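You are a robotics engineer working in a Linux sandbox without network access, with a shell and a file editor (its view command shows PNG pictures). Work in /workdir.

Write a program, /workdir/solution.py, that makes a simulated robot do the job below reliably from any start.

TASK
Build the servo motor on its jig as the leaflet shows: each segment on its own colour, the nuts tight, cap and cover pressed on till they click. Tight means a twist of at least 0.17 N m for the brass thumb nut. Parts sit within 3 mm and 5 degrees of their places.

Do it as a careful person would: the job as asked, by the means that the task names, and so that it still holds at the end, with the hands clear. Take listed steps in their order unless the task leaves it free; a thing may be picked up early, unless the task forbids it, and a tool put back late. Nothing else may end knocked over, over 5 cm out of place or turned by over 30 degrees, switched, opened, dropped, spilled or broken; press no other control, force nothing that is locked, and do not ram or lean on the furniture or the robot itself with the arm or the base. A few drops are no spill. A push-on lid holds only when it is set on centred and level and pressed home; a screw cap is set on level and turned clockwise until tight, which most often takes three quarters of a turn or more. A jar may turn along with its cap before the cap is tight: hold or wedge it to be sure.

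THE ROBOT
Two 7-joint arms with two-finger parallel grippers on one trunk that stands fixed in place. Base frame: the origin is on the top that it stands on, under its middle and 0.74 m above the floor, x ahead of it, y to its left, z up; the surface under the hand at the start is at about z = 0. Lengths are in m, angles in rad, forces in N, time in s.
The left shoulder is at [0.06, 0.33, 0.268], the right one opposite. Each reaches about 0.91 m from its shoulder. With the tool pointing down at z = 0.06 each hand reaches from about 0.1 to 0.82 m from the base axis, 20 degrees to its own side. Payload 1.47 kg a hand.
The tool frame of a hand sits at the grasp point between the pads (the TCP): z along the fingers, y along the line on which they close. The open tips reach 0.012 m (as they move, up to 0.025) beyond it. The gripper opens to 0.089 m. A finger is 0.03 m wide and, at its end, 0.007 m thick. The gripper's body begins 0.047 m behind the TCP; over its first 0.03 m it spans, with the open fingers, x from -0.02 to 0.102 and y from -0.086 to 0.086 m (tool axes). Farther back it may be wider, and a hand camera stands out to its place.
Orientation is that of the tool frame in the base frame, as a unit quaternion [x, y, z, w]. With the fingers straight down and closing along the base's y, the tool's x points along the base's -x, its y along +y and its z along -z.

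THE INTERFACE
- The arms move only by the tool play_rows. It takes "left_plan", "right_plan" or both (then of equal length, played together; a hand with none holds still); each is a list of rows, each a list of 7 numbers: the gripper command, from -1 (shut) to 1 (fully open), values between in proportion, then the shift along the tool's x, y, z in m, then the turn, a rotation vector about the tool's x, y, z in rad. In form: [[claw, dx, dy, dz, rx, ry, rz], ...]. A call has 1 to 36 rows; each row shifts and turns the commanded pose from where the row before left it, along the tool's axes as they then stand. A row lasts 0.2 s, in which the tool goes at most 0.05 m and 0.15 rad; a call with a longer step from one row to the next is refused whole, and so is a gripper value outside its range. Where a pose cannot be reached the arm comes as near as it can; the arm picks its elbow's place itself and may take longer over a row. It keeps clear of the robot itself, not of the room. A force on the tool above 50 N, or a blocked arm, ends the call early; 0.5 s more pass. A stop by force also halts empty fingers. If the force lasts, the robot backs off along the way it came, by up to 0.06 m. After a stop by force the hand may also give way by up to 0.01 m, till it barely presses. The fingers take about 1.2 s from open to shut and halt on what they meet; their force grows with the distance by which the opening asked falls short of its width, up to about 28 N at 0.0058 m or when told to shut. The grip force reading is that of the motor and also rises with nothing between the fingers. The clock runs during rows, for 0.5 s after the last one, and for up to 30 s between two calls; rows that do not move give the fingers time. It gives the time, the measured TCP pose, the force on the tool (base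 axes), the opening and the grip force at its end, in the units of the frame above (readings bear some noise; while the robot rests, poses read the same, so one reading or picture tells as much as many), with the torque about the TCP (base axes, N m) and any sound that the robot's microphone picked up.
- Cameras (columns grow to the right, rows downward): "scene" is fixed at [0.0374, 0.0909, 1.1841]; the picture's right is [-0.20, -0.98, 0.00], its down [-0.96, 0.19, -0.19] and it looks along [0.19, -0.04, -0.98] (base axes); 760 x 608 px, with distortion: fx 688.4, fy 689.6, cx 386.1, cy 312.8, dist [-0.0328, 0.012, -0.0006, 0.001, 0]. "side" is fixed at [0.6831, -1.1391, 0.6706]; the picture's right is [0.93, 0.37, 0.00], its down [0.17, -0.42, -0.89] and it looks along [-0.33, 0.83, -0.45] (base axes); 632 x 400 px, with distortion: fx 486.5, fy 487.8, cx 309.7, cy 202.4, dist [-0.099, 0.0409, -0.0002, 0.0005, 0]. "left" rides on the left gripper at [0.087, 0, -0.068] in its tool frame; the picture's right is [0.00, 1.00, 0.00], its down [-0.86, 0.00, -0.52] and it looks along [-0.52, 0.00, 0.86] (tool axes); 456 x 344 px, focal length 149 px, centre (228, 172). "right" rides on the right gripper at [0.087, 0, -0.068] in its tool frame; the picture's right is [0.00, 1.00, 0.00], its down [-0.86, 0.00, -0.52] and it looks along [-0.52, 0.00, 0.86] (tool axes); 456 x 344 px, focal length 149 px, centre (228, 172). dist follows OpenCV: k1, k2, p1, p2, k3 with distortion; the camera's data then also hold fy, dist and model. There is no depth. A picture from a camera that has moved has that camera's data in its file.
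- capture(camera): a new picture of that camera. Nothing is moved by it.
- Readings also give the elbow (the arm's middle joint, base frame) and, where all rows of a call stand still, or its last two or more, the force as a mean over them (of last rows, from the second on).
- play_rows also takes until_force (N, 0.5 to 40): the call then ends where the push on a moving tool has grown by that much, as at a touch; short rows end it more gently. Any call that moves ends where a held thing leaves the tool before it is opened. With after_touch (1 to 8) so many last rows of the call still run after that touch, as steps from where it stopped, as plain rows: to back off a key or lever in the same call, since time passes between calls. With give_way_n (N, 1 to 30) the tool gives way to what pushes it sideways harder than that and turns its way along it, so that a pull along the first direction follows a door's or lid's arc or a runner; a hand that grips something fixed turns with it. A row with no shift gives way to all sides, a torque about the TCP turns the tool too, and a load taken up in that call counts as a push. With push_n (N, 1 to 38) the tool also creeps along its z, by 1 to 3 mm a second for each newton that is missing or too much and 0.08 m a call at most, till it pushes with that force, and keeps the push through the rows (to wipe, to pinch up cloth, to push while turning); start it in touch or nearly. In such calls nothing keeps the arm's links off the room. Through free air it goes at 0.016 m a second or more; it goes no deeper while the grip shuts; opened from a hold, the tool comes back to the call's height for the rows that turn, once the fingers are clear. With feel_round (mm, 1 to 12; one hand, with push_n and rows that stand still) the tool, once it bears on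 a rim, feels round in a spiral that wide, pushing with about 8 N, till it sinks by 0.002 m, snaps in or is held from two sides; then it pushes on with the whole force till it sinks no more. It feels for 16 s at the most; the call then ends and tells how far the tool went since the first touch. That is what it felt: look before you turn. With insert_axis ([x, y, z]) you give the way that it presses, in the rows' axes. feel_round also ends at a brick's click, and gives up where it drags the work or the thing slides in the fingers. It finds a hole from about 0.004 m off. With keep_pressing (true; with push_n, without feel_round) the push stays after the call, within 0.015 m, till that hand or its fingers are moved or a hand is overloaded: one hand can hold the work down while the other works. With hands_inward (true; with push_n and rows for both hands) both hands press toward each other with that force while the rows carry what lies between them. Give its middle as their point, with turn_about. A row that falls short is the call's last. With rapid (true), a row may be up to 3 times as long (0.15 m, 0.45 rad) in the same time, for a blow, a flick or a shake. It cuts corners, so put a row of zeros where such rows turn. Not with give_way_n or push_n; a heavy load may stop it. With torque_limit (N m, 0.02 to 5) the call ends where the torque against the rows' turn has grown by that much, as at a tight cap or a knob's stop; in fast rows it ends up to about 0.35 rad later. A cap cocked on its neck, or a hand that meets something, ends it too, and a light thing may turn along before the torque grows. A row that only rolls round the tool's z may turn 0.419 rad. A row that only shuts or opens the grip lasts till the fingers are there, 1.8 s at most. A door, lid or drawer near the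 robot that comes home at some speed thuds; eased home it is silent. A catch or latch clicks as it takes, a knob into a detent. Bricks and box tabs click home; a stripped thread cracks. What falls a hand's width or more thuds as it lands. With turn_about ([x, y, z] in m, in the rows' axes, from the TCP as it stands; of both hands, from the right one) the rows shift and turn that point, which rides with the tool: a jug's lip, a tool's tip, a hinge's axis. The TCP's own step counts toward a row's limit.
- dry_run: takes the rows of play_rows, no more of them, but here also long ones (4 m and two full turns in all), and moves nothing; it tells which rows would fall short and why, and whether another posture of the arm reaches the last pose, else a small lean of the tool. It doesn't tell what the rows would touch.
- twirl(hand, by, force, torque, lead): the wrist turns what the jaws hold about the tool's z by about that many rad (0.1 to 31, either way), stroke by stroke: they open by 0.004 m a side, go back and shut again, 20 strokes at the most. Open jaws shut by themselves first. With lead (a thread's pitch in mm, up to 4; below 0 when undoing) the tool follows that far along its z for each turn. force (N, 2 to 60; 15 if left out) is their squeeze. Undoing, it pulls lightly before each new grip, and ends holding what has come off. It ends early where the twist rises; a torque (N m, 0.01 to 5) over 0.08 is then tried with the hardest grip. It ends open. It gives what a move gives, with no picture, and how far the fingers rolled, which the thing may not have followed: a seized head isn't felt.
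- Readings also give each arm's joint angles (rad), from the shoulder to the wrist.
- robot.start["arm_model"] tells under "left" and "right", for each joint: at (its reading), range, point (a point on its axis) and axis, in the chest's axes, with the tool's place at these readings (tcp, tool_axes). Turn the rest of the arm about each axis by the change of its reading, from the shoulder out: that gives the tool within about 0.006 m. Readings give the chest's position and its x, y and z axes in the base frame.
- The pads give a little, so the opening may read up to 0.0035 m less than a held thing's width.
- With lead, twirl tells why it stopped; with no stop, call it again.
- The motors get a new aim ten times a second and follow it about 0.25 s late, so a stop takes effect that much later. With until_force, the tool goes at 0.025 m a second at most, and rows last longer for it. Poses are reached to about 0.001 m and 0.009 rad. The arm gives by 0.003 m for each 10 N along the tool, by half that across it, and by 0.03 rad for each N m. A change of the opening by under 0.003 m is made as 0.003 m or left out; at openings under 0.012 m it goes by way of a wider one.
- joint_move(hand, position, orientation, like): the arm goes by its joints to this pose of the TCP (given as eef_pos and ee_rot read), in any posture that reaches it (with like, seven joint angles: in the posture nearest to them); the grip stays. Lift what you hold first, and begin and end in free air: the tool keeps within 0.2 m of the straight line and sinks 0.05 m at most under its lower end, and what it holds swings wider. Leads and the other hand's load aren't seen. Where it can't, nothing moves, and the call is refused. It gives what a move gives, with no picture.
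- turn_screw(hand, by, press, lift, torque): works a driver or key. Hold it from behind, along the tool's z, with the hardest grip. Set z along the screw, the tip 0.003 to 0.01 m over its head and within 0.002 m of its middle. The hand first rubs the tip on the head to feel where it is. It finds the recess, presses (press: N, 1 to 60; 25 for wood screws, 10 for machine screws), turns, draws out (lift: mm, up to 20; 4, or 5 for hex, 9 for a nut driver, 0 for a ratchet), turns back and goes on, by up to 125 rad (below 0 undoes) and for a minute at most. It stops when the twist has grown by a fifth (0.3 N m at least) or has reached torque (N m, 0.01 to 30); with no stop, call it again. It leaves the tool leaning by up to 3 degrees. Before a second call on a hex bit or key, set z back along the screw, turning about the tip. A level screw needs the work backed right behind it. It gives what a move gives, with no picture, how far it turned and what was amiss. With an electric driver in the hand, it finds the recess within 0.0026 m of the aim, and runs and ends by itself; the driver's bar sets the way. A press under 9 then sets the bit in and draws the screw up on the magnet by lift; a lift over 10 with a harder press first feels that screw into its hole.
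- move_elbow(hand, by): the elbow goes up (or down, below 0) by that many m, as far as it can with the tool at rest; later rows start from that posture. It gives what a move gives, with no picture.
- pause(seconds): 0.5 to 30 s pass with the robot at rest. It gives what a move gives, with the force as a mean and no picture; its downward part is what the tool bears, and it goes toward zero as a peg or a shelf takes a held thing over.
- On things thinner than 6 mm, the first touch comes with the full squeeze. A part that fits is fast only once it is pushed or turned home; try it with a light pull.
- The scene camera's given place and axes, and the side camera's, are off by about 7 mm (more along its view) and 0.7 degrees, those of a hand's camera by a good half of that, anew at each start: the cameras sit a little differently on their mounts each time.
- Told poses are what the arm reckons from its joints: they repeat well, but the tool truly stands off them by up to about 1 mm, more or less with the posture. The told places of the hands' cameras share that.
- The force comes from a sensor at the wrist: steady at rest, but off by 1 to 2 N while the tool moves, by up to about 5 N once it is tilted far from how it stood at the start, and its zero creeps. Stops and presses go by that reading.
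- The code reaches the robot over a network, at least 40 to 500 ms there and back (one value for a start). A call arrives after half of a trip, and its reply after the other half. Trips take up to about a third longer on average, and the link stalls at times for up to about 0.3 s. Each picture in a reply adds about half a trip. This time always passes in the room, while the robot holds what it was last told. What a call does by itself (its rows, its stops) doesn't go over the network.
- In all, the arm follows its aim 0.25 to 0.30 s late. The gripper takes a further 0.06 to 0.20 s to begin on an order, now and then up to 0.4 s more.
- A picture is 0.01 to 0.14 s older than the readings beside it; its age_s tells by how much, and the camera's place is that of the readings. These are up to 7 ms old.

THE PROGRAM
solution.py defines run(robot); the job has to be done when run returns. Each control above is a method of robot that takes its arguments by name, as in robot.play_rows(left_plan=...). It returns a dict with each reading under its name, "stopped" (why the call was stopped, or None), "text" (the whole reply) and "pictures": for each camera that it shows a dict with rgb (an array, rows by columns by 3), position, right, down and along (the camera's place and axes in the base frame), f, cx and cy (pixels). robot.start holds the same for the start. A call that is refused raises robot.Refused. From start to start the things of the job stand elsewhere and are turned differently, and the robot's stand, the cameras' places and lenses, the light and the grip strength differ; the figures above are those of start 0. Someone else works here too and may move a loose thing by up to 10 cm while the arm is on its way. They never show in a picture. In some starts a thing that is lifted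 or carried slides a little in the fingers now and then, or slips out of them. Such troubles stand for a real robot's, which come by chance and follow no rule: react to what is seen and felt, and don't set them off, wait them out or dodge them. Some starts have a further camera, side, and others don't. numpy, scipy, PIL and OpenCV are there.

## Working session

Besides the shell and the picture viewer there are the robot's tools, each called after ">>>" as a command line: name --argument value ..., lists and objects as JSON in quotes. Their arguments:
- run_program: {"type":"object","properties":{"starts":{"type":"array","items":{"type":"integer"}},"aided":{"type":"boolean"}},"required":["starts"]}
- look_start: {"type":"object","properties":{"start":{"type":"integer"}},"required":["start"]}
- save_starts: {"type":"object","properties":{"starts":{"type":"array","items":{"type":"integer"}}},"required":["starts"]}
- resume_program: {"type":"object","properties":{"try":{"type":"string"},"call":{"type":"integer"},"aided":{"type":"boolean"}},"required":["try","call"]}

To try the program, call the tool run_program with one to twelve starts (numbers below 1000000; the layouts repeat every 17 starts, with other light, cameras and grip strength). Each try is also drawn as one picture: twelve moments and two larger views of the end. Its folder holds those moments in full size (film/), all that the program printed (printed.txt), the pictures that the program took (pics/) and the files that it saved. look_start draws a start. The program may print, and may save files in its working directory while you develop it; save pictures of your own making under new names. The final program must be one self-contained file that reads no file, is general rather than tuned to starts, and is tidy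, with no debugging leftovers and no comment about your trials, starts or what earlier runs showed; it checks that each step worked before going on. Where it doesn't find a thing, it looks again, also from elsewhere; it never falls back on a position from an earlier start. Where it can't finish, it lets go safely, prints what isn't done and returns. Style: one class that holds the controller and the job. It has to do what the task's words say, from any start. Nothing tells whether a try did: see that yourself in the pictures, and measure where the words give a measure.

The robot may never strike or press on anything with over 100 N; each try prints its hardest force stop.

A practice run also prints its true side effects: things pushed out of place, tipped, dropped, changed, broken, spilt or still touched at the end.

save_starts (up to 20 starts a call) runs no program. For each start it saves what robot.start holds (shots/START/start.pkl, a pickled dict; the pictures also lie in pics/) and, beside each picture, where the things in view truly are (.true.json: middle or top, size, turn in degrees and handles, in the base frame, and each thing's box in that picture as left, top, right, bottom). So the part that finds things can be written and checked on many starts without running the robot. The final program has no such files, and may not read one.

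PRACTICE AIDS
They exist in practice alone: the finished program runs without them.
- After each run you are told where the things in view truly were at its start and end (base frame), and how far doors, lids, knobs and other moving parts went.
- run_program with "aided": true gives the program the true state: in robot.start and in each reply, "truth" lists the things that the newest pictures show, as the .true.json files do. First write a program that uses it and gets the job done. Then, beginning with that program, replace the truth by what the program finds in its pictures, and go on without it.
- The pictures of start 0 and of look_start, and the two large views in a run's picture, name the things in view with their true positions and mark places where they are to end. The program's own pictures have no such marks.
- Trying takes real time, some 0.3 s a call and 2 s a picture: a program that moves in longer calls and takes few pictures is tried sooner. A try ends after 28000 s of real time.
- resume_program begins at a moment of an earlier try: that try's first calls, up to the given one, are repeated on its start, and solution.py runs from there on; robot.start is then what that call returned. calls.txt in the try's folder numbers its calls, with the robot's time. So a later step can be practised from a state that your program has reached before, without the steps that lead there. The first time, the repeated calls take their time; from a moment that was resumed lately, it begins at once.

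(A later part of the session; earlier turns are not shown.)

```bash
cd /workdir; cat src/c_hand.py
```

```text
# ---------------------------------------------------------------- the hand and its grips

SIDES = {'left': 1, 'right': -1}
WIDE = 88.8 * MM
FINGER = (7, 8, 14, 20, 29, 46), (0, 10, 13, 30, 45, 60)
CAMERA = np.array([87, 0, -68]) * MM
WRIST_LENGTH, WRIST_OFFSET = 0.2468, 0.076
UPPER_ARM, FOREARM = (0.0525, 0.293), (0.0775, 0.3425)
UP = np.array([0, 0, 1.0])
MOST_ROWS = 36
POSTS = 3
CARRY_GAP = 14 * MM
TIGHT = 0.17
LARGE = 'ring', 'housing'
TOUCHED, LOOSENED = 'as was asked', 'left the tool'
SURVEY = ((0.3, 1.3), (0.5, 1.05), (0.3, 0.45), (0.55, 0.4), (0.55, -0.2), (0.3, -0.35), (0.55, -0.75), (0.28, -1.15))


def others(parts, part):
    return [other for other in parts if other is not part]


def cheapest(ways):
    return min(filter(None, ways), key=lambda way: way.cost, default=None)


def turn(vector):
    return cv2.Rodrigues(np.asarray(vector, float))[0]


def turn_between(first, second):
    """The rotation vector, in the first frame's axes, that takes it to the second."""
    return Rotation.from_matrix(first.T @ second).as_rotvec()


def pointing_down(yaw, tilt=0):
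    """Tool axes with the camera looking towards `yaw`; a tilt leans the hand's body away from the camera."""
    return turn(UP * yaw) @ np.diag([-1.0, 1, -1]) @ turn([0, tilt, 0])


def yaw_of(axes):
    return np.arctan2(-axes[0, 1], axes[1, 1])


def tip_depth(width):
    """How far the fingertips reach beyond the TCP at this opening."""
    return np.sqrt(0.055 ** 2 - (0.035465 - (WIDE - width) / 2) ** 2) - 0.030


def patch(x0, x1, half_y, z0, z1):
    """Points on a strip of the hand's underside (mm, tool axes) that slopes from z0 at x0 to z1 at x1."""
    along = np.linspace((x0, z0), (x1, z1), int(abs(x1 - x0) / 7) + 2)
    return np.array([(x, y, z) for x, z in along for y in np.linspace(-half_y, half_y, int(half_y / 3.5) + 2)]) * MM


BODY = np.vstack([patch(-22, 22, 50, -47, -47), patch(-32, -32, 50, -90, -90), patch(32, 32, 50, -90, -90),
                  patch(73, 102, 15, -52, -52), patch(30, 73, 6, -105, -66), patch(-56, -30, 16, -79, -79),
                  circle(56, -150, 24)[:, :3], circle(110, -195, 24)[:, :3]])


def hand_points(width):
    """Points on the underside of the fingers and of the palm, camera, plug and wrist, in tool axes."""
    fingers = [(x * MM, side * (width / 2 + out * MM), tip_depth(width) - MM * np.interp(out, *FINGER))
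               for out in np.arange(0, 47, 3.5) for x in range(-15, 16, 5) for side in (-1, 1) if out < 25 or abs(x) <= 10]
    return np.vstack([fingers, BODY])


def grip(width, tips, yaw=0, tilt=0, at=(0, 0), shift=0, cost=0):
    """A way to hold a part (mm): where the TCP is and how the tool stands, in the part's own frame.

    A grip that cannot be reached from straight above has a `lead_in`: the last stretch of the way to it, in tool axes.
    """
    axes = pointing_down(yaw, tilt)
    middle = np.r_[at + shift * heading(yaw), max(tips, 1.5 + 15 * abs(np.sin(tilt)))] * MM
    return Record(width=width * MM, axes=axes, position=middle - axes[:, 2] * tip_depth(width * MM),
                  cost=cost + 5 * abs(tilt) + 0.15 * abs(shift), lead_in=np.zeros(3), then=None)


def grips_across(width, tips, yaws=(0,), tilts=(0, -0.2, 0.2, -0.35), shifts=(0, 5, -5, 10, -10), at=(0, 0), cost=0):
    return [grip(width, tips, yaw, tilt, at, shift, cost) for yaw in yaws for tilt in tilts for shift in shifts if not (tilt and shift)]


def segment_grips(before, after, rod_side):
    """Grips on a segment that keep the inner finger off the neighbours that already stand beside its pocket."""
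    yaws = (np.pi / 2, -np.pi / 2)
    if not (before and after):
        return [grip(18, 31, yaw, at=(0, 4.5 * (before - after))) for yaw in yaws]
    lean = 26 * DEG
    return [grip(14, 44.2 + 15 * np.sin(lean), yaw, -rod_side * np.sign(yaw) * lean, (-2, rod_side * (15 * np.cos(lean) - 5.5)), cost=-2)
            for yaw in yaws]


def bench_grips(part):
    """All the ways to hold a part that is only being moved about the bench."""
    kind, tilts, both_ways = part.kind, (0, -0.2, 0.2, -0.35, 0.35, -0.5, -0.64), np.array([-90, 90]) * DEG
    if part.model is not SHAPES[kind]:
        half, radius, _, top = part.model.blocks[0, 2:] / MM
        grips = []
        for cost, beside, at_ends in ((0, top / 2 - 8, top - 18), (2, top / 2 - 1, top - 8))[:1 + bool(part.foot)]:
            grips += grips_across(2 * radius, max(beside, 2), (0, np.pi), tilts, (0, 5, -5, 10, -10), cost=cost) * (kind != 'housing')
            grips += grips_across(2 * half, max(at_ends, 2), both_ways, tilts, (0, 6, -6), cost=cost) * (kind != 'rotor')
        return grips
    if kind.endswith('segment'):
        return (grips_across(18, 31, both_ways, tilts, (0, 5, -5)) + grips_across(14, 44.5, both_ways, (0,), (0, 5, -5), (-2, 0))
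                + [grip(40, 28, yaw, tilt, (3.5, 0), cost=4) for yaw in (0, np.pi) for tilt in tilts])
    if kind == 'cover':
        return grips_across(40, 4, (0, np.pi), tilts) + grips_across(34, 4, both_ways, tilts)
    if kind == 'housing':
        return grips_across(7, 50, (0,), tilts, (0,), (0, 43.3)) + grips_across(7, 50, (0,), tilts, (0,), (0, -43.3))
    if kind == 'shield':
        return grips_across(38.7, 17, ANY_YAW[:8], tilts[:4], (0,))
    if kind == 'rotor':
        return grips_across(12, 78, (0,), tilts, (0,))
    return grips_across(2 * part.model.radius / MM, 3, (0,), tilts[:5]) + [grip(2 * part.model.radius / MM, 3, 0, tilt, shift=6) for tilt in tilts[5:]]


def tipping_grips(part):
    """Slanting grips by which a part is tipped a quarter turn, x axis upward: off its side onto its foot, or off its head onto its side.

    Each also tells the shape that the part has then, and what the grip has become.
    """
    standing, lying = SHAPES[part.kind], SHAPES[part.kind].lying
    shapes = [(lying, lying.middle), (standing, 26.5 * MM if part.kind == 'rotor' else standing.top / 2)]
    (_, middle), (model, middle_after) = shapes if part.model is lying else shapes[::-1]
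    if part.kind == 'housing':
        holds = [grip(8.5, 36, 0, 55 * DEG, (20, side * 43.3)) for side in (-1, 1)]
    elif part.kind == 'rotor':
        holds = [grip(42, 15, 0, 49 * DEG, (-3, 0))]
    else:
        holds = [grip(2 * lying.blocks[0, 3] / MM, middle / MM - 6, yaw, tilt * DEG, (-10 if part.kind.endswith('segment') else -7, 0))
                 for yaw, tilt in ((0, 55), (np.pi, -35))[:1 + (part.model is lying)]]
    tip = turn([0, -np.pi / 2, 0])
    for hold in holds:
        position, axes = tip @ (hold.position - UP * middle) + UP * middle_after, tip @ hold.axes
        lowest = (position + hand_points(hold.width) @ axes.T)[:, 2].min()
        hold.lead_in = np.array([0, 0, 25 * MM])
        hold.model, hold.then = model, Record(width=hold.width, axes=axes, position=position + UP * max(0, 1.5 * MM - lowest))
    return holds


def leaning_grips(part, about):
    """Grips on a round part that leans with these axes about its middle; each also tells what it is once the part is upright."""
    grips = []
    for hold, yaw in itertools.product(bench_grips(part), ANY_YAW):
        frame, deeper = about @ turn(UP * yaw), hold.position + hold.axes[:, 2] * 4 * MM
        across_curve = 5 * MM * norm(hold.axes[:2, 2]) * (part.kind == 'housing')
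        grips.append(Record(width=hold.width + across_curve, axes=frame @ hold.axes, position=frame @ (deeper - UP * part.model.top / 2),
                            cost=hold.cost + 20 * (1 + frame[2] @ hold.axes[:, 2]), lead_in=-hold.axes[2] * (part.model.top / 3 + 20 * MM),
                            then=Record(width=hold.width, axes=hold.axes, position=deeper)))
    return grips


def dragging_grips(part):
    """The ways to set the closed fingertips on top of a loose part."""
    *_, radius, top = part.model.blocks[0] / MM
    return [grip(0, top, yaw, tilt, aside * heading(yaw + np.pi / 2), shift, 0.1 * abs(aside))
            for yaw in ANY_YAW for aside in ((radius - 8, 8 - radius) if radius > 30 else (0, 6, -6)) for tilt, shift in ((0, 0), (0, 9), (0, -9), (-0.3, 0), (0.3, 0))]


def turns_of(model):
    """The turns after which a shape is the same."""
    return np.arange(0, 2 * np.pi - 0.01, model.period) if model.period else ANY_YAW


def hold_pose(hold, pose, foot=0):
    """The tool's position and axes for a grip on a part at this pose (x, y, yaw) with its foot at this height."""
    about = turn(UP * pose[2])
    return np.r_[pose[:2], foot] + about @ hold.position, about @ hold.axes


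def blocks_at(model, pose, foot=0):
    """A thing's blocks where it stands, as rows of x, y, half sizes, corner radius, top and yaw."""
    blocks = model.blocks
    return np.c_[pose[:2] + blocks[:, :2] @ turn(UP * pose[2])[:2, :2].T, blocks[:, 2:5], blocks[:, 5] + foot, np.full(len(blocks), pose[2])]


def gaps_beside(blocks, points):
    """The level distance from each point to each block."""
    (x, y, half_x, half_y, radius, _, yaw), points = blocks.T.astype('f4'), points.astype('f4')
    dx, dy = points[..., :1] - x, points[..., 1:2] - y
    along, across = abs(dx * np.cos(yaw) + dy * np.sin(yaw)) - half_x, abs(dy * np.cos(yaw) - dx * np.sin(yaw)) - half_y
    return np.hypot(np.maximum(along, 0), np.maximum(across, 0)) + np.minimum(np.maximum(along, across), 0) - radius


def tops_near(blocks, places, reach):
    """For each place the height of the tallest block within this level distance."""
    tops = np.zeros(places.shape[:-1])
    for block in blocks:
        tops = np.maximum(tops, (gaps_beside(block[None], places)[..., 0] < reach) * block[5])
    return tops


def cheapest_path(costs, start, goal):
    """The cells from start to goal through a grid of costs over x, y and yaw, the last of which goes round."""
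    index, links = np.arange(costs.size).reshape(costs.shape), []
    for move in itertools.product((0, 1), (-1, 0, 1), (-1, 0, 1)):
        if move > (0, 0, 0):
            inner = np.s_[move[0]:, max(move[1], 0):costs.shape[1] + min(move[1], 0)]
            ends = index[inner].ravel(), np.roll(index, move, (0, 1, 2))[inner].ravel()
            links.append((norm(move) * (costs.flat[ends[0]] + costs.flat[ends[1]]), *ends))
    weights, *ends = np.hstack(links)
    graph = csr_matrix((weights, np.array(ends, int)), (costs.size, costs.size))
    onward = dijkstra(graph, directed=False, indices=index[tuple(goal)], return_predecessors=True)[1]
    path = [index[tuple(start)]]
    while onward[path[-1]] >= 0:
        path.append(onward[path[-1]])
    return np.transpose(np.unravel_index(path, costs.shape))


def step(kind, grips, touches, foot, entry, at=(0, 0), yaws=ANY_YAW, release=None, clicks=False, probes=None):
    """One part's way onto the jig (mm, jig frame).

    Its foot may first meet the jig at `entry` and ends at `foot`; where the hand cannot take it that far, it is let go
    at `release`. `touches` are the ways to set the fingertips on its top once it is there. A large part that is caught
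    is tried at its `probes` (shifts and turns); a small one feels its way in.
    """
    return Record(kind=kind, grips=grips, touches=touches, foot=foot * MM, entry=entry * MM, at=np.array(at) * MM, yaws=yaws,
                  release=(release or foot) * MM, clicks=clicks, probes=probes, place=(kind, *at, foot))


def near_rods(*degrees):
    return (RODS[:, None] + np.array(degrees) * DEG).ravel()


NEAR = np.c_[circle(1.1, 0, 6)[[0, 3, 1, 4, 2, 5], 1::-1], np.zeros(6)]
PROBES = np.vstack([NEAR, np.c_[circle(2.1, 0, 10)[[0, 5, 1, 6, 9, 4, 2, 7, 8, 3], 1::-1], np.zeros(10)]])
TURNING_PROBES = np.vstack([[(0, 0, DEG), (0, 0, -DEG)], NEAR, NEAR + (0, 0, DEG), NEAR - (0, 0, DEG), PROBES[6:]])
ON_ROD_TIPS = 114.5 * MM
WIDE_TURNS = np.vstack([np.outer([2, -2, 4, -4, 6, -6, 8, -8], (0, 0, DEG)), TURNING_PROBES])
FIRST_BEARING = step('bearing', grips_across(32, 5, shifts=(0, 4, -4)), [grip(0, 10)], 28, 34, yaws=near_rods(165, 180, 195), release=30)
UP_TO_NUTS = [
    step('ring', grips_across(80, 2, shifts=(0,)), [grip(52, 10)], 75, 79, yaws=near_rods(0, 60), probes=PROBES),
    step('rotor', grips_across(12, 78, shifts=(0,)), [grip(0, 139)], 29, 85, probes=PROBES),
    step('housing', grips_across(7, 51, (0, np.pi), (0,), (0,), (0, 43.3)), [grip(0, 68, yaw, at=(0, 43.3)) for yaw in (np.pi / 2, -np.pi / 2)],
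         28, 85, yaws=near_rods(-50, -30, -10), release=63, probes=PROBES),
    step('bearing', grips_across(32, 2), [grip(19, 10)], 92, 168, release=98),
    step('shield', grips_across(38.7, 17, ANY_YAW[:8], shifts=(0,)), grips_across(28, 27, ANY_YAW[:8], (0,), (0,)), 92, 168,
         yaws=RODS, probes=TURNING_PROBES),
    *(step('nut', grips_across(24, 5.5, shifts=(0, 4, -4)), [grip(0, 14)], 106.5, 117, 54 * heading(rod),
           rod + np.array([0, 20, -20, 180, 200, 160]) * DEG, release=111.5) for rod in RODS),
]
AFTER_NUTS = [
    step('seal', grips_across(26, 4), [grip(16, 10)], 114, 168, release=120.5),
    step('spacer', grips_across(18, 3), [grip(12, 10)], 126, 168),
    step('pulley', grips_across(34.8, 8), [grip(19, 22)], 136, 168),
    step('cover', [grip(40, 5, tilt=-0.2), grip(40, 5, shift=-10)], [grip(0, 14, shift=-11)], 33.6, 40, (-67.3, 0), (0,), clicks=True),
    step('cap', grips_across(15.6, 5), [grip(0, 14)], 160, 168, clicks=True),
]
```

```bash
cd /workdir; cat src/e_look.py
```

```text
    # ------------------------------------------------------------ looking

    def look(self, hand):
        return make_view(self.robot.capture(camera=hand)['pictures'][hand], self.mounts[hand])

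    def map_room(self, heights):
        """Keeps, for each height level, how far each cell is from anything fixed that reaches it."""
        heights = cv2.morphologyEx(cv2.morphologyEx(heights, cv2.MORPH_OPEN, np.ones((3, 3))), cv2.MORPH_CLOSE, np.ones((7, 7)))
        self.room = np.dstack([CELL * cv2.distanceTransform((heights < level - 15 * MM).astype('u1'), cv2.DIST_L2, 3) for level in LEVELS])

    def survey(self):
        """Pictures of the whole bench from above everything that stands on it."""
        views = []
        for hand in SIDES:
            for radius, bearing in SURVEY:
                self.travel(hand, *self.polar_pose(hand, radius, bearing, 0.34))
                views.append(self.look(hand))
        return views

    def views_round(self, hand, xy, stations, back=35 * MM):
        """Pictures of a place with the camera so far back from it; a station is a turn away from the easiest yaw, and a height."""
        views, bearing = [], self.wrist(hand, np.r_[xy, 0], pointing_down(0))[0]
        for away, z in stations:
            axes = pointing_down(bearing + np.pi + away)
            position = self.within_reach(hand, np.r_[xy, z] + axes[:, 0] * (back - CAMERA[0]), axes, z)
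            while position[2] < 0.34 and min(self.gap(position + self.body(hand) @ axes.T, self.obstacles())) < 20 * MM:
                position = self.within_reach(hand, position, axes, position[2] + 20 * MM)
            if self.strain(hand, position, axes, -10 * MM) < np.inf:
                with suppress(self.robot.Refused):
                    self.travel(hand, position, axes)
                    views.append(self.look(hand))
        return views

    def views_near(self, xy):
        """Pictures of a place from all round, by the arm that suits it best and, if that gets too few, by the other."""
        views = []
        for hand in sorted(SIDES, key=lambda hand: abs(norm(xy - self.arms[hand].shoulder[:2]) - 0.37)):
            if len(views) < 3:
                views += self.views_round(hand, xy, ((0, 0.3), (-0.8, 0.2), (-2.2, 0.2), (0.8, 0.2), (2.2, 0.2)), 55 * MM)
        return views

    def calibrate(self, hand, guess):
        """Finds the camera's mount and the jig's pose, as this arm reckons it, from close pictures of the jig."""
        views = self.views_round(hand, guess[:2], ((0, 0.27), (-0.7, 0.18), (-2.1, 0.18), (0.7, 0.18), (2.1, 0.18)))
        if not views:
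            raise RuntimeError(f'the {hand} arm does not reach the jig')
        numbers, agreement = fit_edges(views, JIG_RIMS, guess, [5 * MM, 5 * MM, 2 * DEG] + [4 * MM] * 3 + [0.007] * 3,
                                       (8, 6, 4, 3, 2, 2), JIG_TABS)
        if agreement < 0.45 or norm(numbers[3:6]) > 25 * MM:
            raise RuntimeError(f'the {hand} camera did not make out the jig')
        self.jig[hand], self.mounts[hand][:] = numbers[:3], numbers[3:9]
        return views

    def read_colours(self, views):
        """The colour of each pocket: the two of each colour that suit the pictures best."""
        spots = np.vstack([circle(3, 28, 6, (31, 0)), circle(2.5, 12, 4, (55, 0))])
        spots = placed(around(spots, POCKETS), next(iter(self.jig.values()))).reshape(len(POCKETS), -1, 5)
        votes = {colour: sum(sample(likeness(view.raw, colour), project(view, spots)).mean(1) for view in views) for colour in COLOURS}
        return max(set(itertools.permutations(COLOURS * 2)), key=lambda order: sum(votes[colour][k] for k, colour in enumerate(order)))

    def off_fixtures(self):
        """The cells in which a loose part can stand."""
        return (tops_near(self.obstacles()[:2 * POSTS], GRID, 3 * MM) == 0) & (self.from_plate(GRID) > 3 * MM)

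    def get_bearings(self):
        """Finds the jig, its colours, the parts and the fixed things round them."""
        self.map_room(np.zeros(CELLS, 'f4'))
        for hand in SIDES:
            self.move(hand, np.r_[self.pose(hand)[0][:2], 0.36])
        self.park('right')
        views = self.survey()
        found = sightings(views, JIG, np.ones(CELLS, bool), most=4)
        if not found or found[0][0] < 0.07:
            raise RuntimeError('the jig is not to be seen')
        self.map_room(carve(views))
        close = [view for hand in ('right', 'left') for view in self.calibrate(hand, found[0][1])]
        self.colours = self.read_colours(close)
        heights = carve(views + close)
        self.map_room(cv2.morphologyEx(heights, cv2.MORPH_OPEN, cv2.getStructuringElement(cv2.MORPH_ELLIPSE, (35, 35))))
        self.take_stock(views + close, np.ones(CELLS, bool), 0.05)
        self.background = blank_out(views + close, [part for part in self.loose if part.kind != 'stand'])
        heights[tops_near(self.obstacles()[2 * POSTS:], GRID, 20 * MM) > 0] = 0
        self.map_room(heights)

    def ledges(self):
        """The surfaces of the jig, the motor and the stand on which a part could come to rest: their cells by their heights."""
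        stands = [blocks_at(part.model, part.pose) for part in self.loose if part.kind == 'stand']
        blocks = np.vstack([self.obstacles(loose=False)[2 * POSTS:], *stands])
        tops = tops_near(blocks[blocks[:, 3] + blocks[:, 4] > 15 * MM], GRID, 6 * MM)
        return {float(top): tops == top for top in np.unique(tops)[1:]}

    def credit(self, thing):
        """The score of something that was spotted, less what speaks against it; what was there all along is no lost part."""
        score = thing.score * 0.7 ** sum(thing.kind == kind and norm(thing.pose[:2] - place) < 12 * MM for kind, place in self.misses)
        if thing.fallen and score > 0.1:
            score -= 0.8 * settle(seen_from(self.background, thing.foot), thing.model, thing.pose[:2], cluttered=True)[1]
        if self.from_plate(thing.pose) > 30 * MM:
            score *= 0.5 + ramp(self.room[tuple(cell_of(thing.pose))][0], 0, 18 * MM) / 2
        return score * (1 - ramp(thing.foot, 0, 80 * MM) / 2)

    def take_stock(self, views, region, least):
        """Brings the list of loose parts up to date within a region of the bench; lost ones may also lie on their side or on the jig."""
        in_doubt = [part for part in self.loose if part.lost or region[tuple(cell_of(part.pose))] and not part.fallen
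                    and match(views, part.model, part.pose[None], cluttered=True)[0] < 0.15]
        settled = [part for part in self.loose + self.built if not any(part is other for other in in_doubt)]
        wanted = {kind: model.count - sum(part.kind == kind for part in settled) for kind, model in SHAPES.items()}
        lost, spotted = {part.kind for part in self.loose if part.lost}, []
        for foot, cells in [(0, self.off_fixtures()), *self.ledges().items()]:
            rest = blank_out(views, [part for part in settled if part.foot + part.model.top > foot + 5 * MM or part.kind in lost
                                     or not part.foot and part.kind != 'stand'])
            for kind in lost if foot else filter(wanted.get, wanted):
                spotted += spot(rest, kind, cells & region, foot, kind in lost)
        for thing in spotted:
            thing.score = self.credit(thing)
        for thing in recognise([thing for thing in spotted if thing.score > least], wanted):
            known = [part for part in in_doubt if part.kind == thing.kind]
            if known:
                old = min(known, key=lambda part: norm(part.pose[:2] - thing.pose[:2]))
                in_doubt, self.loose = others(in_doubt, old), others(self.loose, old)
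                thing.fallen = old.lost or thing.model is not SHAPES[thing.kind]
            self.loose.append(thing)

    def candidates(self, kind):
        """The loose parts of a kind. Lost parts are looked for round their last place, and everywhere if none of this kind is left."""
        def known():
            return [part for part in self.loose if part.kind == kind and not part.lost]

        for place in [part.pose[:2] for part in self.loose if part.lost and part.kind == kind]:
            self.take_stock(self.views_near(place), np.linalg.norm(GRID - place, axis=2) < 0.25, 0.25)
        if not known():
            self.take_stock(self.survey() + self.views_near(self.jig['left'][:2]), np.ones(CELLS, bool), 0.15 if kind in LARGE else 0.05)
        if not known():
            raise RuntimeError(f'the {kind} is not to be seen')
        return known()

    def review(self):
        """After trouble at the jig, once nothing lies on top of the motor: looks whether its segments or its ring are still in place."""
        if not self.shaken or any(part.foot > 40 * MM and not part.lost for part in self.loose):
            return
        self.shaken, layer = False, self.built[-1].kind.split()[-1] if self.built else None
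        if layer in ('segment', 'ring'):
            views = self.views_near(self.jig['left'][:2])
            gone = [part for part in self.built if part.kind.endswith(layer) and presence(views, part) < 0.45]
            for part in gone:
                self.unbuild(part, 0, lost=True)
            if gone:
                raise RuntimeError(f'the {gone[0].kind} has been knocked out of its place')

    def unbuild(self, part, foot, lost):
        """Enters a part that has turned out not to be in its place among the loose ones again."""
        self.built = others(self.built, part)
        self.done.discard(part.job.place)
        part.foot, part.lost, part.fallen = foot, lost, True
        self.loose.append(part)

    def station_over(self, hand, part, yaw):
        """A pose with the camera close above a part, or as nearly as the arm can, and the tool near this yaw."""
        top, radius, blocks, wishes, stations = part.foot + part.model.top, part.model.radius, self.obstacles(), [], []
        for away, share, tilt in itertools.product((0, 0.8, -0.8, 1.6, -1.6, 2.4, -2.4), (1, 0.5, 0, -0.5), (0, -0.25, 0.25, -0.45)):
            axes = pointing_down(yaw + away, tilt)
            place = part.pose[:2] + (axes[:, 0] * max(0, radius / 2 - 12 * MM) - share * axes @ CAMERA)[:2]
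            positions = np.array([(*place, z) for z in top + np.arange(55, 200, 10) * MM])
            x, _, z = ((np.r_[part.pose[:2], top] - positions) @ axes - CAMERA).T
            for position in positions[(np.arctan2(-x - radius, z) > -17 * DEG) & (np.arctan2(radius - x, z) < 36 * DEG)][:1]:
                wishes.append((0.3 * abs(away) + 3 * (1 - share) + 4 * abs(tilt) + self.strain(hand, position, axes, 20 * MM) / 2, position, axes))
        for cost, position, axes in sorted(wishes, key=lambda wish: wish[0]):
            if stations and cost > min(station[0] for station in stations) - 15 * 55 * MM:
                break
            position = self.hover(hand, position, axes)
            to_room = self.gap(position + self.body(hand) @ axes.T, blocks)[1]
            stations.append((cost + 15 * (position[2] - top) + 10 * ramp(to_room, 25 * MM, 0) + self.strain(hand, position, axes, 0) / 2, position, axes))
        return min(stations, key=lambda station: station[0])[1:]

    def inspect(self, hand, part, yaw):
        """Looks at a part closely and gives it its exact pose and, after a fall, which way up it is."""
        self.travel(hand, *self.station_over(hand, part, yaw))
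        views, fits = seen_from([self.look(hand)], part.foot), []
        for model in attitudes(part.kind, True):
            pose, score = settle(views, model, part.pose[:2], cluttered=True)
            pose = true_to_shading(views[0], pose) if model is SHAPES['cap'].lying else pose
            belief = 1 if part.fallen or model is part.model else 0.45
            for flip in (0, np.pi) if model.period > np.pi and part.kind != 'rotor' else (0,):
                spread = 3 * MM, 3 * MM, 10 * DEG * bool(model.period)
                numbers, agreement = fit_edges(views, model.rims, pose + (0, 0, flip), spread, (4, 3, 2, 1.5), swell=0.5)
                merit = belief * score * (agreement + 0.02 * np.cos(numbers[2] - part.pose[2]))
                fits.append((merit, score, agreement, model, numbers[:3] if agreement > 0.25 else pose))
        _, score, agreement, model, pose = max(fits, key=lambda fit: fit[0])
        if score > (0.2 if agreement > 0.25 else 0.45):
            part.model, part.pose, part.seen_by, part.fallen = model, pose, hand, part.fallen or model is not part.model
            part.inverted = part.fallen and shows_underside(views[0], part)
        elif part.job:
            part.seen_by = hand
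        else:
            self.lose(part, f'the {part.kind} is no longer where it was seen')

    def doubt(self, part, trouble):
        """Notes that a part could not be taken; it may have moved or may lie askew."""
        part.snags, part.seen_by, part.fallen = part.snags + 1 + part.fallen, None, True
        raise RuntimeError(trouble)

    def lose(self, part, trouble):
        part.lost, part.job = True, None
        self.misses.append((part.kind, part.pose[:2]))
        raise RuntimeError(trouble)
```

```bash
cd /workdir; head -c 29000 src/f_job.py
```

```text
    # ------------------------------------------------------------ choosing a grip

    def seat_pose(self, hand, job, yaw):
        x, y, turned = self.jig[hand]
        return np.r_[(x, y) + turn(UP * turned)[:2, :2] @ job.at, turned + yaw]

    def choose(self, parts, grips, seats, foot):
        """The cheapest way to take one of the parts and hold it at one of the seats (poses by hand), or None."""
        best = None
        for hold, part, hand in itertools.product(sorted(grips, key=lambda hold: hold.cost), parts, SIDES):
            if best and hold.cost > best.cost:
                break
            blocks = self.obstacles(without=part)
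            take, turned = min((self.awkwardness(hand, *hold_pose(hold, part.pose + (0, 0, angle), part.foot), hold.width + 10 * MM, blocks), angle)
                               for angle in turns_of(part.model))
            if take + hold.cost >= (best.cost if best else np.inf):
                continue
            blocks = self.obstacles(without=part, motor=foot == 0)
            put, seat = min(((self.awkwardness(hand, *hold_pose(hold, seat, foot), hold.width + 6 * MM, blocks), seat) for seat in seats[hand]),
                            key=lambda option: option[0])
            cost = hold.cost + take + put + 0.2 * (hand != self.active)
            if cost < (best.cost if best else np.inf):
                best = Record(cost=cost, hand=hand, part=part, grip=hold, turned=turned, seat=seat)
        return best

    def plan(self, parts, job):
        """The best way to bring one of the parts straight to its seat or, if the first lies wrong way up, to tip it where it is."""
        part = parts[0]
        if part.model is SHAPES[part.kind] and not part.inverted:
            return self.choose(parts, job.grips, {hand: [self.seat_pose(hand, job, yaw) for yaw in job.yaws] for hand in SIDES}, job.release)
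        blocks, ways = self.obstacles(without=part), []
        blocks[POSTS:, 4] += 25 * MM * ramp(blocks[POSTS:, 5], 55 * MM, 90 * MM)
        for hand, hold, turned in itertools.product(SIDES, tipping_grips(part), turns_of(part.model)):
            seat = part.pose + (0, 0, turned)
            poses = [hold_pose(stage, seat) for stage in (hold, hold.then)]
            cost = sum(self.awkwardness(hand, *pose, hold.width + 10 * MM, blocks) for pose in poses) + 0.2 * (hand != self.active)
            cost += 2 * np.cos(seat[2] - self.wrist(hand, poses[0][0], pointing_down(0))[0]) ** 2
            ways.append((cost, poses, Record(cost=cost, hand=hand, part=part, grip=hold, turned=turned, seat=seat)))
        for cost, poses, way in sorted(ways, key=lambda option: option[0])[:6]:
            if cost < np.inf and all(self.reaches(way.hand, *pose) for pose in poses):
                return way
        return None

    def free_spots(self, near, without=None):
        """Open places on the mat, well apart: a few that both arms reach and a few that suit one of them."""
        spots, chosen = GRID[::7, ::7].reshape(-1, 2), []
        reach = np.array([np.linalg.norm(spots - arm.shoulder[:2], axis=1) for arm in self.arms.values()])
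        room = np.minimum(gaps_beside(self.obstacles(without), spots).min(1), self.room[tuple(cell_of(spots).T)][:, 0])
        merit = np.minimum(room, 0.13) - 0.1 * np.linalg.norm(spots - near, axis=1)
        for suitable in 3 * [(reach.min(0) > 0.25) & (reach.max(0) < 0.62)] + 3 * [abs(reach.min(0) - 0.38) < 0.1]:
            chosen.append(spots[np.argmax(merit - ~suitable)])
            merit -= 0.5 * (np.linalg.norm(spots - chosen[-1], axis=1) < 70 * MM)
        return [place for place in chosen if gaps_beside(self.obstacles(without), place).min() > 30 * MM] or chosen[:1]

    def plan_relay(self, parts, job):
        """A way to move one of the parts to an open place from which it can be brought to the jig, or None."""
        ways = []
        for part in parts:
            home, foot, grips = part.pose, part.foot, bench_grips(part) + job.grips * bool(part.job)
            for place in self.free_spots(home[:2], part):
                options = []
                for yaw in np.arange(0, part.model.period or 0.1, 45 * DEG):
                    part.pose, part.foot = np.r_[place, yaw], 0
                    onward = self.plan([part], job)
                    options += [(onward.cost + 2.5 + 2 * norm(place - home[:2]), yaw)] if onward else []
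                part.pose, part.foot = home, foot
                for cost, yaw in sorted(options)[:2]:
                    if cost < min((way.cost for way in ways), default=np.inf):
                        seats = [np.r_[place, yaw + angle] for angle in turns_of(part.model)]
                        way = self.choose([part], grips, dict.fromkeys(SIDES, seats), 0)
                        ways += [Record(**{**vars(way), 'cost': way.cost + cost})] if way else []
        return cheapest(ways)

    def plan_drag(self, part):
        """The best way to draw a part towards open mat with the fingertips on its top, or None."""
        blocks, ways = self.obstacles(without=part), []
        paths = part.pose[:2] + np.linspace(0, 60 * MM, 7)[:, None, None] * heading(ANY_YAW).T
        room = np.minimum(gaps_beside(blocks[blocks[:, 5] > part.foot + MM], paths).min(2), self.room[..., 0][tuple(cell_of(paths).T)].T)
        openness = np.sqrt(np.clip(room / part.model.girth - 0.3, 0, 3)).sum(0) - 5 * abs(np.linalg.norm(paths[-1], axis=1) - 0.35)
        seat = np.r_[paths[-1, openness.argmax()], part.pose[2]]
        for hand, hold in itertools.product(SIDES, dragging_grips(part)):
            cost = max(self.awkwardness(hand, *hold_pose(hold, pose, part.foot), 0, blocks) for pose in (part.pose, seat))
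            cost += hold.cost + 20 * (part.snags < 2) - 20 * (part.snags > 1)
            ways.append(Record(cost=cost, hand=hand, part=part, grip=hold, turned=0, seat=seat))
        return cheapest(way for way in ways if way.cost < np.inf)

    # ------------------------------------------------------------ taking and putting

    def come_down(self, hand, position, axes, spare=0, pace=4 * MM):
        """To a pose by way of the free air above it; tells whether it met something on the way down."""
        self.target = hand, position, axes
        if self.held:
            self.carry(position + UP * spare, axes)
            self.move(hand, np.minimum(self.hover(hand, position + UP * spare, axes, 8 * MM), self.aims[hand][0] + (1, 1, 0)))
        else:
            self.travel(hand, self.hover(hand, position + UP * spare, axes), axes)
        return bool(self.glide(hand, position, pace=pace, until_force=6))

    def take(self, way):
        """Closes the fingers on a part whose exact pose is known."""
        hand, part, hold = way.hand, way.part, way.grip
        position, axes = hold_pose(hold, part.pose + (0, 0, way.turned), part.foot)
        self.set_opening(hand, hold.width + 10 * MM)
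        met = self.come_down(hand, position - axes @ hold.lead_in, axes, 15 * MM * part.fallen, (4 - 1.5 * part.fallen) * MM)
        if met and part.fallen and not hold.then and self.height(hand) < position[2] + 0.35 * min(part.model.top, 20 * MM):
            self.rise(hand, self.height(hand) + 1.5 * MM)
        elif met or hold.then and self.glide(hand, position, pace=2.5 * MM, until_force=6):
            self.doubt(part, f'the fingers met something on their way to the {part.kind}')
        width = self.set_opening(hand, hold.width - 2 * MM if part.kind == 'seal' else 0)
        if abs(width - hold.width + MM) > 3.5 * MM:
            self.set_opening(hand, max(width, hold.width) + 8 * MM)
            self.doubt(part, f'the fingers did not close on the {part.kind}')
        miss = (self.pose(hand)[0] - position) @ axes * (1, 0, 1)
        self.loose, part.seen_by, part.job, part.snags = others(self.loose, part), None, None, 0
        self.held = Record(hand=hand, part=part, sag=0, grip=Record(width=hold.width, axes=hold.axes, position=hold.position + hold.axes @ miss))

    def drag(self, way):
        """Sets the fingertips on a part and draws it to another place, where it has to be looked for."""
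        hand, part = way.hand, way.part
        position, axes = hold_pose(way.grip, part.pose, part.foot)
        self.set_opening(hand, 0)
        if not self.come_down(hand, position - UP * 0.6 * part.model.blocks[0, 5], axes, 25 * MM, 2.5 * MM):
            self.lose(part, f'the {part.kind} is not to be felt where it was seen')
        here, shift = self.aims[hand][0], np.r_[way.seat[:2] - part.pose[:2], 0]
        self.follow(hand, [(here + share * shift, axes) for share in np.linspace(0, 1, 21)], push_n=5, until_force=15)
        self.mishaps.append(self.target)
        part.pose, part.lost, part.job = way.seat, True, None
        self.rise(hand)

    def foot_height(self):
        return self.height(self.held.hand) - self.held.grip.position[2]

    def let_go(self, parts, seat, foot):
        """Opens the fingers a little and enters the part in a list at its new place."""
        held, self.held = self.held, None
        held.part.pose, held.part.foot = seat, foot
        parts.append(held.part)
        self.set_opening(held.hand, held.grip.width + 6 * MM)

    def put_down(self, seat):
        hand, hold = self.held.hand, self.held.grip
        if not self.come_down(hand, *hold_pose(hold, seat, 6 * MM)):
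            self.lower(hand, hold.position[2] - 3 * MM, force=3, pace=1.5 * MM)
        self.let_go(self.loose, seat, 0)

    def tip(self, way):
        """Turns the part just taken a quarter turn about the line on which the fingers close."""
        position, axes = hold_pose(way.grip.then, way.seat, 25 * MM)
        self.rise(way.hand, self.height(way.hand) + 25 * MM)
        before = self.aims[way.hand]
        self.move(way.hand, position, axes)
        if norm(turn_between(self.pose(way.hand)[1], axes)) > 0.1:
            self.move(way.hand, *before)
            raise RuntimeError(f'the {way.hand} arm cannot turn the {way.part.kind} over')
        self.held.grip, way.part.model, way.part.inverted = way.grip.then, way.grip.model, False

    def clear_hands(self):
        """Ends with empty hands in free air."""
        if self.held:
            hand, hold, self.held.sag, self.held.part.fallen = self.held.hand, self.held.grip, 15 * MM, True
            here, blocks, width = self.pose(hand)[0][:2], self.obstacles(), hold.width + 6 * MM
            seats = [np.r_[place, yaw] for place in self.free_spots(here) for yaw in ANY_YAW]
            self.put_down(min(seats, key=lambda seat: 3 * norm(seat[:2] - here) + self.awkwardness(hand, *hold_pose(hold, seat), width, blocks)))
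        if self.active:
            self.rise(self.active)

    def unhook(self, part):
        """Looks whether a large round part has come to lean or hang on something; if so, lifts it off and sets it down in the open."""
        middle, about, agreement = fit_lean(self.views_near(part.pose[:2]), SHAPES[part.kind], part.pose[:2])
        if agreement < 0.6 or not np.cos(75 * DEG) < about[2, 2] < np.cos(13 * DEG):
            return
        part.model, part.pose, part.foot, part.lost, part.fallen = SHAPES[part.kind], np.r_[middle[:2], 0], middle[2], False, True
        blocks, ways = self.obstacles(without=part), []
        for hand, hold in itertools.product(SIDES, leaning_grips(part, about)):
            position, axes = hold_pose(hold, part.pose, part.foot)
            if (position + hand_points(hold.width) @ axes.T)[:, 2].min() > 2 * MM:
                cost = hold.cost + self.awkwardness(hand, position, axes, hold.width + 10 * MM, blocks)
                ways.append(Record(cost=cost, hand=hand, part=part, grip=hold, turned=0))
        for way in sorted(ways, key=lambda way: way.cost)[:20]:
            if way.cost < 40 and self.reaches(way.hand, *hold_pose(way.grip, part.pose, part.foot)):
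                self.take(way)
                self.held.grip = way.grip.then
                return self.clear_hands()
        part.lost = True

    def best_way(self, parts, job):
        """What to do next with one of these parts; one that rests on or against the jig first goes to an open place."""
        first = parts[0]
        leaning = first.fallen and self.from_plate(placed(first.model.outline, first.pose)).min() < MM
        way = None if first.foot or leaning else self.plan(parts, job)
        if not way or way.cost > 7:
            way = cheapest([way, self.plan_relay(parts, job)])
        if not way or way.cost > 20 or way.part.snags > 1:
            way = cheapest([way, self.plan_drag(way.part if way else first)])
        if not way:
            self.lose(first, f'no hand can take the {job.kind}')
        return way

    def checked_way(self, job):
        """The best way for this step, planned anew after a close look at the part; what lies on the jig comes first, then fallen parts."""
        parts = self.candidates(job.kind)
        self.review()
        parts = [part for part in self.loose if part.foot and not part.lost][:1] or parts
        job = next((other for other in [job] + self.steps() if other.kind == parts[0].kind and other.place not in self.done), job)
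        way = self.best_way([part for part in parts if part.fallen][:1] or parts, job)
        for _ in range(3):
            if way.part.seen_by != way.hand:
                self.inspect(way.hand, way.part, yaw_of(hold_pose(way.grip, way.part.pose + (0, 0, way.turned))[1]))
                way = self.best_way([way.part], job)
        return way

    def fetch(self, job):
        """Ends holding a part for this step, after standing it up or moving it to an open place if need be; gives its seat."""
        for _ in range(9):
            way = self.checked_way(job)
            if not way.grip.width:
                self.drag(way)
                continue
            self.take(way)
            if norm(way.seat[:2] - self.seat_pose(way.hand, job, 0)[:2]) < MM:
                return way.seat
            if way.grip.then:
                self.tip(way)
            self.put_down(way.seat)
            self.rise(way.hand)
        raise RuntimeError(f'no hand can bring the {job.kind} to the jig')

    # ------------------------------------------------------------ fitting

    def insert(self, job, seat):
        """Lowers the held part into its seat, seeking the way in wherever it is caught; tells whether it is surely home."""
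        hand, hold = self.held.hand, self.held.grip
        position, axes = hold_pose(hold, seat, job.release)
        touched = self.come_down(hand, *hold_pose(hold, seat, job.entry + 4 * MM), spare=4 * MM)
        beyond = 3.5 * MM if job.release == job.foot or job.kind == 'nut' else 0
        level, centre, tries, self.clicked = np.inf, seat, 0, False
        while True:
            touched = touched or self.lower(hand, position[2] - beyond, *((4, 1.8 * MM) if job.probes is None else (2.5, 1.2 * MM)))
            if job.kind == 'shield' and 1.5 * MM < self.foot_height() - job.release < 7 * MM:
                self.lower(hand, position[2] - beyond, 7, 1.2 * MM)
            foot = self.foot_height()
            if job.kind == 'nut' and foot < job.release - 3 * MM:
                raise RuntimeError('the nut does not catch its thread')
            if foot < job.release + 1.5 * MM:
                return touched and job.release == job.foot
            print('caught', job.kind, round(foot / MM, 1))
            if foot < level - 2 * MM:
                level, centre, tries = foot, seat, 0
                probes = WIDE_TURNS if job.kind == 'shield' and abs(foot - ON_ROD_TIPS) < 1.5 * MM else job.probes
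                if job.kind.endswith('segment') and probes is PROBES and self.hemmed_in(hand, seat[2]):
                    return False
            if foot > job.entry + 3 * MM or tries == (2 if probes is None else len(probes)):
                break
            if probes is None:
                self.follow(hand, [self.aims[hand]] * 3, push_n=6, feel_round=4, insert_axis=np.round(-UP @ axes, 3).tolist())
                if norm(self.pose(hand)[0][:2] - position[:2]) > 4.5 * MM:
                    raise RuntimeError(f'the {job.kind} slid off its place')
            else:
                seat = centre + turn(UP * centre[2]) @ probes[tries]
                self.rise(hand, self.height(hand) + 2.5 * MM)
                self.glide(hand, *hold_pose(hold, seat, self.aims[hand][0][2] - hold.position[2]), pace=1.5 * MM, until_force=3)
            touched, tries = False, tries + 1
        if foot < min(job.release + 6 * MM, job.entry - 3 * MM):
            return False
        raise RuntimeError(f'the {job.kind} does not go into its place')

    def hemmed_in(self, hand, yaw):
        """Whether something keeps the held part from moving in this direction, as the wall of its pocket does."""
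        here = self.aims[hand][0] + UP * 3 * MM
        self.glide(hand, here, pace=2 * MM)
        blocked = self.glide(hand, here + 4 * MM * heading3(yaw), pace=0.8 * MM, until_force=3.5)
        self.glide(hand, here, pace=2 * MM)
        return bool(blocked)

    def press(self, hand, forces):
        """Pushes down harder and harder; tells whether something clicked home."""
        for force in forces:
            if not self.clicked:
                self.lower(hand, self.height(hand) - 4 * MM - force * 0.4 * MM, force, pace=1.3 * MM)
        return self.clicked

    def easiest(self, job, holds, foot, without):
        """Of these ways to have the fingers on a fitted part, the best: its hand, the hold, and the tool's position and axes."""
        def cost(hand, hold, position, axes):
            change = 0.2 * norm(turn_between(self.pose(hand)[1], axes)) + (hand != self.active)
            return hold.cost + change + self.awkwardness(hand, position, axes, hold.width, blocks)

        blocks = self.obstacles(without)
        return min(((hand, hold, *hold_pose(hold, self.seat_pose(hand, job, yaw), foot)) for hand in SIDES for hold in holds for yaw in job.yaws),
                   key=lambda option: cost(*option))

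    def check(self, job, part):
        """Feels for the top of a part that should be in its place, and presses it home where it needs that."""
        self.clear_hands()
        hand, touch, position, axes = self.easiest(job, job.touches, job.foot, part)
        self.set_opening(hand, touch.width)
        if not self.come_down(hand, position + UP * 5 * MM, axes, spare=job.entry - job.foot):
            self.lower(hand, position[2] - 4 * MM)
        above = self.height(hand) - position[2]
        print('felt', job.kind, round(above / MM, 1))
        if job.clicks and -2 * MM < above < 4 * MM:
            self.press(hand, (15, 28, 40))
            print('pressed', self.clicked, round((self.height(hand) - position[2]) / MM, 1))
        elif 1.5 * MM < above < job.release - job.foot + 4 * MM:
            self.lower(hand, position[2] - 8 * MM, 12, MM)
            self.rise(hand, self.height(hand) + 5 * MM)
            self.lower(hand, position[2] - 4 * MM)
            above = self.height(hand) - position[2]
            print('pressed', round(above / MM, 1))
        if not self.clicked if job.clicks else abs(above) > 2 * MM:
            self.unbuild(part, job.foot + above, lost=bool(above < -2 * MM))
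            raise RuntimeError(f'the {job.kind} is not in its place')

    def fit(self, job):
        """One try at one step; a part that may be in its place already, from an earlier try or by a fall, is only felt for."""
        for part in self.loose:
            if part.kind == job.kind in LARGE and (part.lost or part.foot or part.snags) and part.snags < 6:
                self.unhook(part)
        seat, home = self.seat_pose(self.active, job, job.yaws[0]), False
        part = next((part for part in self.built + [part for part in self.loose if part.lost] if part.kind == job.kind
                     and part.foot > job.foot - 2 * MM and norm(part.pose[:2] - seat[:2]) < 12 * MM), None)
        if part:
            self.loose, self.built = others(self.loose, part), others(self.built, part) + [part]
            part.model, part.pose, part.foot, part.lost = SHAPES[job.kind], seat, job.foot, False
        else:
            seat = self.fetch(job)
            hand, part = self.held.hand, self.held.part
            home = self.insert(job, seat)
            if job.clicks:
                home = self.press(hand, (10, 20))
            self.let_go(self.built, seat, job.foot)
        part.job = job
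        if job.kind == 'nut':
            self.spin(part, 31, 0.07, job.release)
        if not home:
            self.check(job, part)
        self.done.add(job.place)

    def spin(self, nut, angle, torque, foot):
        """Turns a nut clockwise by so much, or until it takes this twist; gives how far it turned if it did, else None."""
        hand, _, position, axes = self.easiest(nut.job, [grip(34, 6.5)], foot, nut)
        if norm((self.pose(self.active)[0] - position) * (1, 1, 0.4)) < 2 * MM:
            hand = self.active
        else:
            self.rise(self.active)
            self.set_opening(hand, 34 * MM)
            self.come_down(hand, position, axes)
        turned = 0
        while angle - turned > 0.5:
            stopped = self.note(hand, self.robot.twirl(hand=hand, by=angle - turned, torque=torque, lead=1.0))
            self.opening[hand] = self.width(hand)
            turned += abs(self.now['fingers rolled'])
            slipping = re.search(r'at about ([\d.]+) N m', stopped)
            if 'twist' in stopped or slipping and float(slipping[1]) >= min(torque, TIGHT):
                return turned
            if 'nothing' in stopped or self.now['fingers rolled'] == 0:
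                break
        return None

    def tighten(self):
        """Runs the nuts down onto the shield, then tightens them in turn until none of them gives any more."""
        nuts = [part for part in self.built if part.kind == 'nut']
        for nut in nuts:
            self.spin(nut, 25, 0.07, 106 * MM)
        for _ in range(4):
            turns = [self.spin(nut, 12, 0.22, 105 * MM) for nut in nuts]
            if None not in turns and max(turns) < 1:
                break
        if None in turns:
            raise RuntimeError('a nut does not come tight')
        self.tight = True

    # ------------------------------------------------------------ the job

    def segment_step(self, pocket, filled):
        grips = segment_grips((pocket - 1) % 6 in filled, (pocket + 1) % 6 in filled, 1 if pocket % 2 else -1)
        touches = [grip(0, 51, yaw, at=(3, 0)) for yaw in (np.pi / 2, -np.pi / 2)]
        return step(self.colours[pocket] + ' segment', grips, touches, 28, 34, 32 * heading(POCKETS[pocket]), POCKETS[pocket:pocket + 1],
                    probes=NEAR if len(filled) == 5 else PROBES)

    def order_segments(self):
        """Puts the pockets in turn round the jig, ending at the one whose segment is easiest to hold aslant."""
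        def cost(pocket):
            job = self.segment_step(pocket, range(6))
            way = self.plan(self.candidates(job.kind), job)
            return way.cost if way else np.inf

        last = min(range(6), key=cost)
        self.order = [(last + 1 + k) % 6 for k in range(6)]

    def steps(self):
        """All the steps in the leaflet's order; the grips on a segment suit the neighbours that stand by now."""
        filled = [pocket for pocket in range(6) if self.segment_step(pocket, []).place in self.done]
        return [FIRST_BEARING, *(self.segment_step(pocket, filled) for pocket in self.order), *UP_TO_NUTS, *AFTER_NUTS]

    def advance(self, count):
        """Does those of the first so many steps that are not done, or have been undone since."""
        for index in range(count):
            job = self.steps()[index]
            if job.place not in self.done:
                self.clear_hands()
                self.fit(job)

    def do(self, action, *arguments, tries=20):
        """Tries a step until it has worked, shunning the poses at which something went wrong."""
        self.mishaps, self.misses, self.target = [], [], None
        for attempt in range(tries, 0, -1):
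            try:
                self.clear_hands()
                return action(*arguments)
            except self.troubles as trouble:
                print(trouble)
                self.mishaps += [self.target] * bool(self.target)
                self.shaken |= bool(self.built and self.active and self.from_plate(self.pose(self.active)[0]) < 60 * MM)
                self.target = None
                if attempt == 1:
                    raise

    def build(self):
        """The whole job in the leaflet's order."""
        self.do(self.get_bearings)
        self.do(self.order_segments)
        for count in range(1, len(self.steps()) + 1):
            self.do(self.advance, count)
            if count == len(self.steps()) - len(AFTER_NUTS):
                self.do(self.tighten, tries=3)

    def run(self):
        try:
            self.build()
        except self.troubles:
            missing = [kind for kind, model in SHAPES.items() if kind != 'stand' and sum(part.kind == kind for part in self.built) < model.count]
            print('Not done:', ', '.join(missing + ['tightening the nuts'] * (not self.tight)))
        try:
            self.do(lambda: self.active and self.park(self.active))
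        except self.troubles:
            print('The hand could not be moved clear.')


def run(robot):
    ServoBuilder(robot).run()
```

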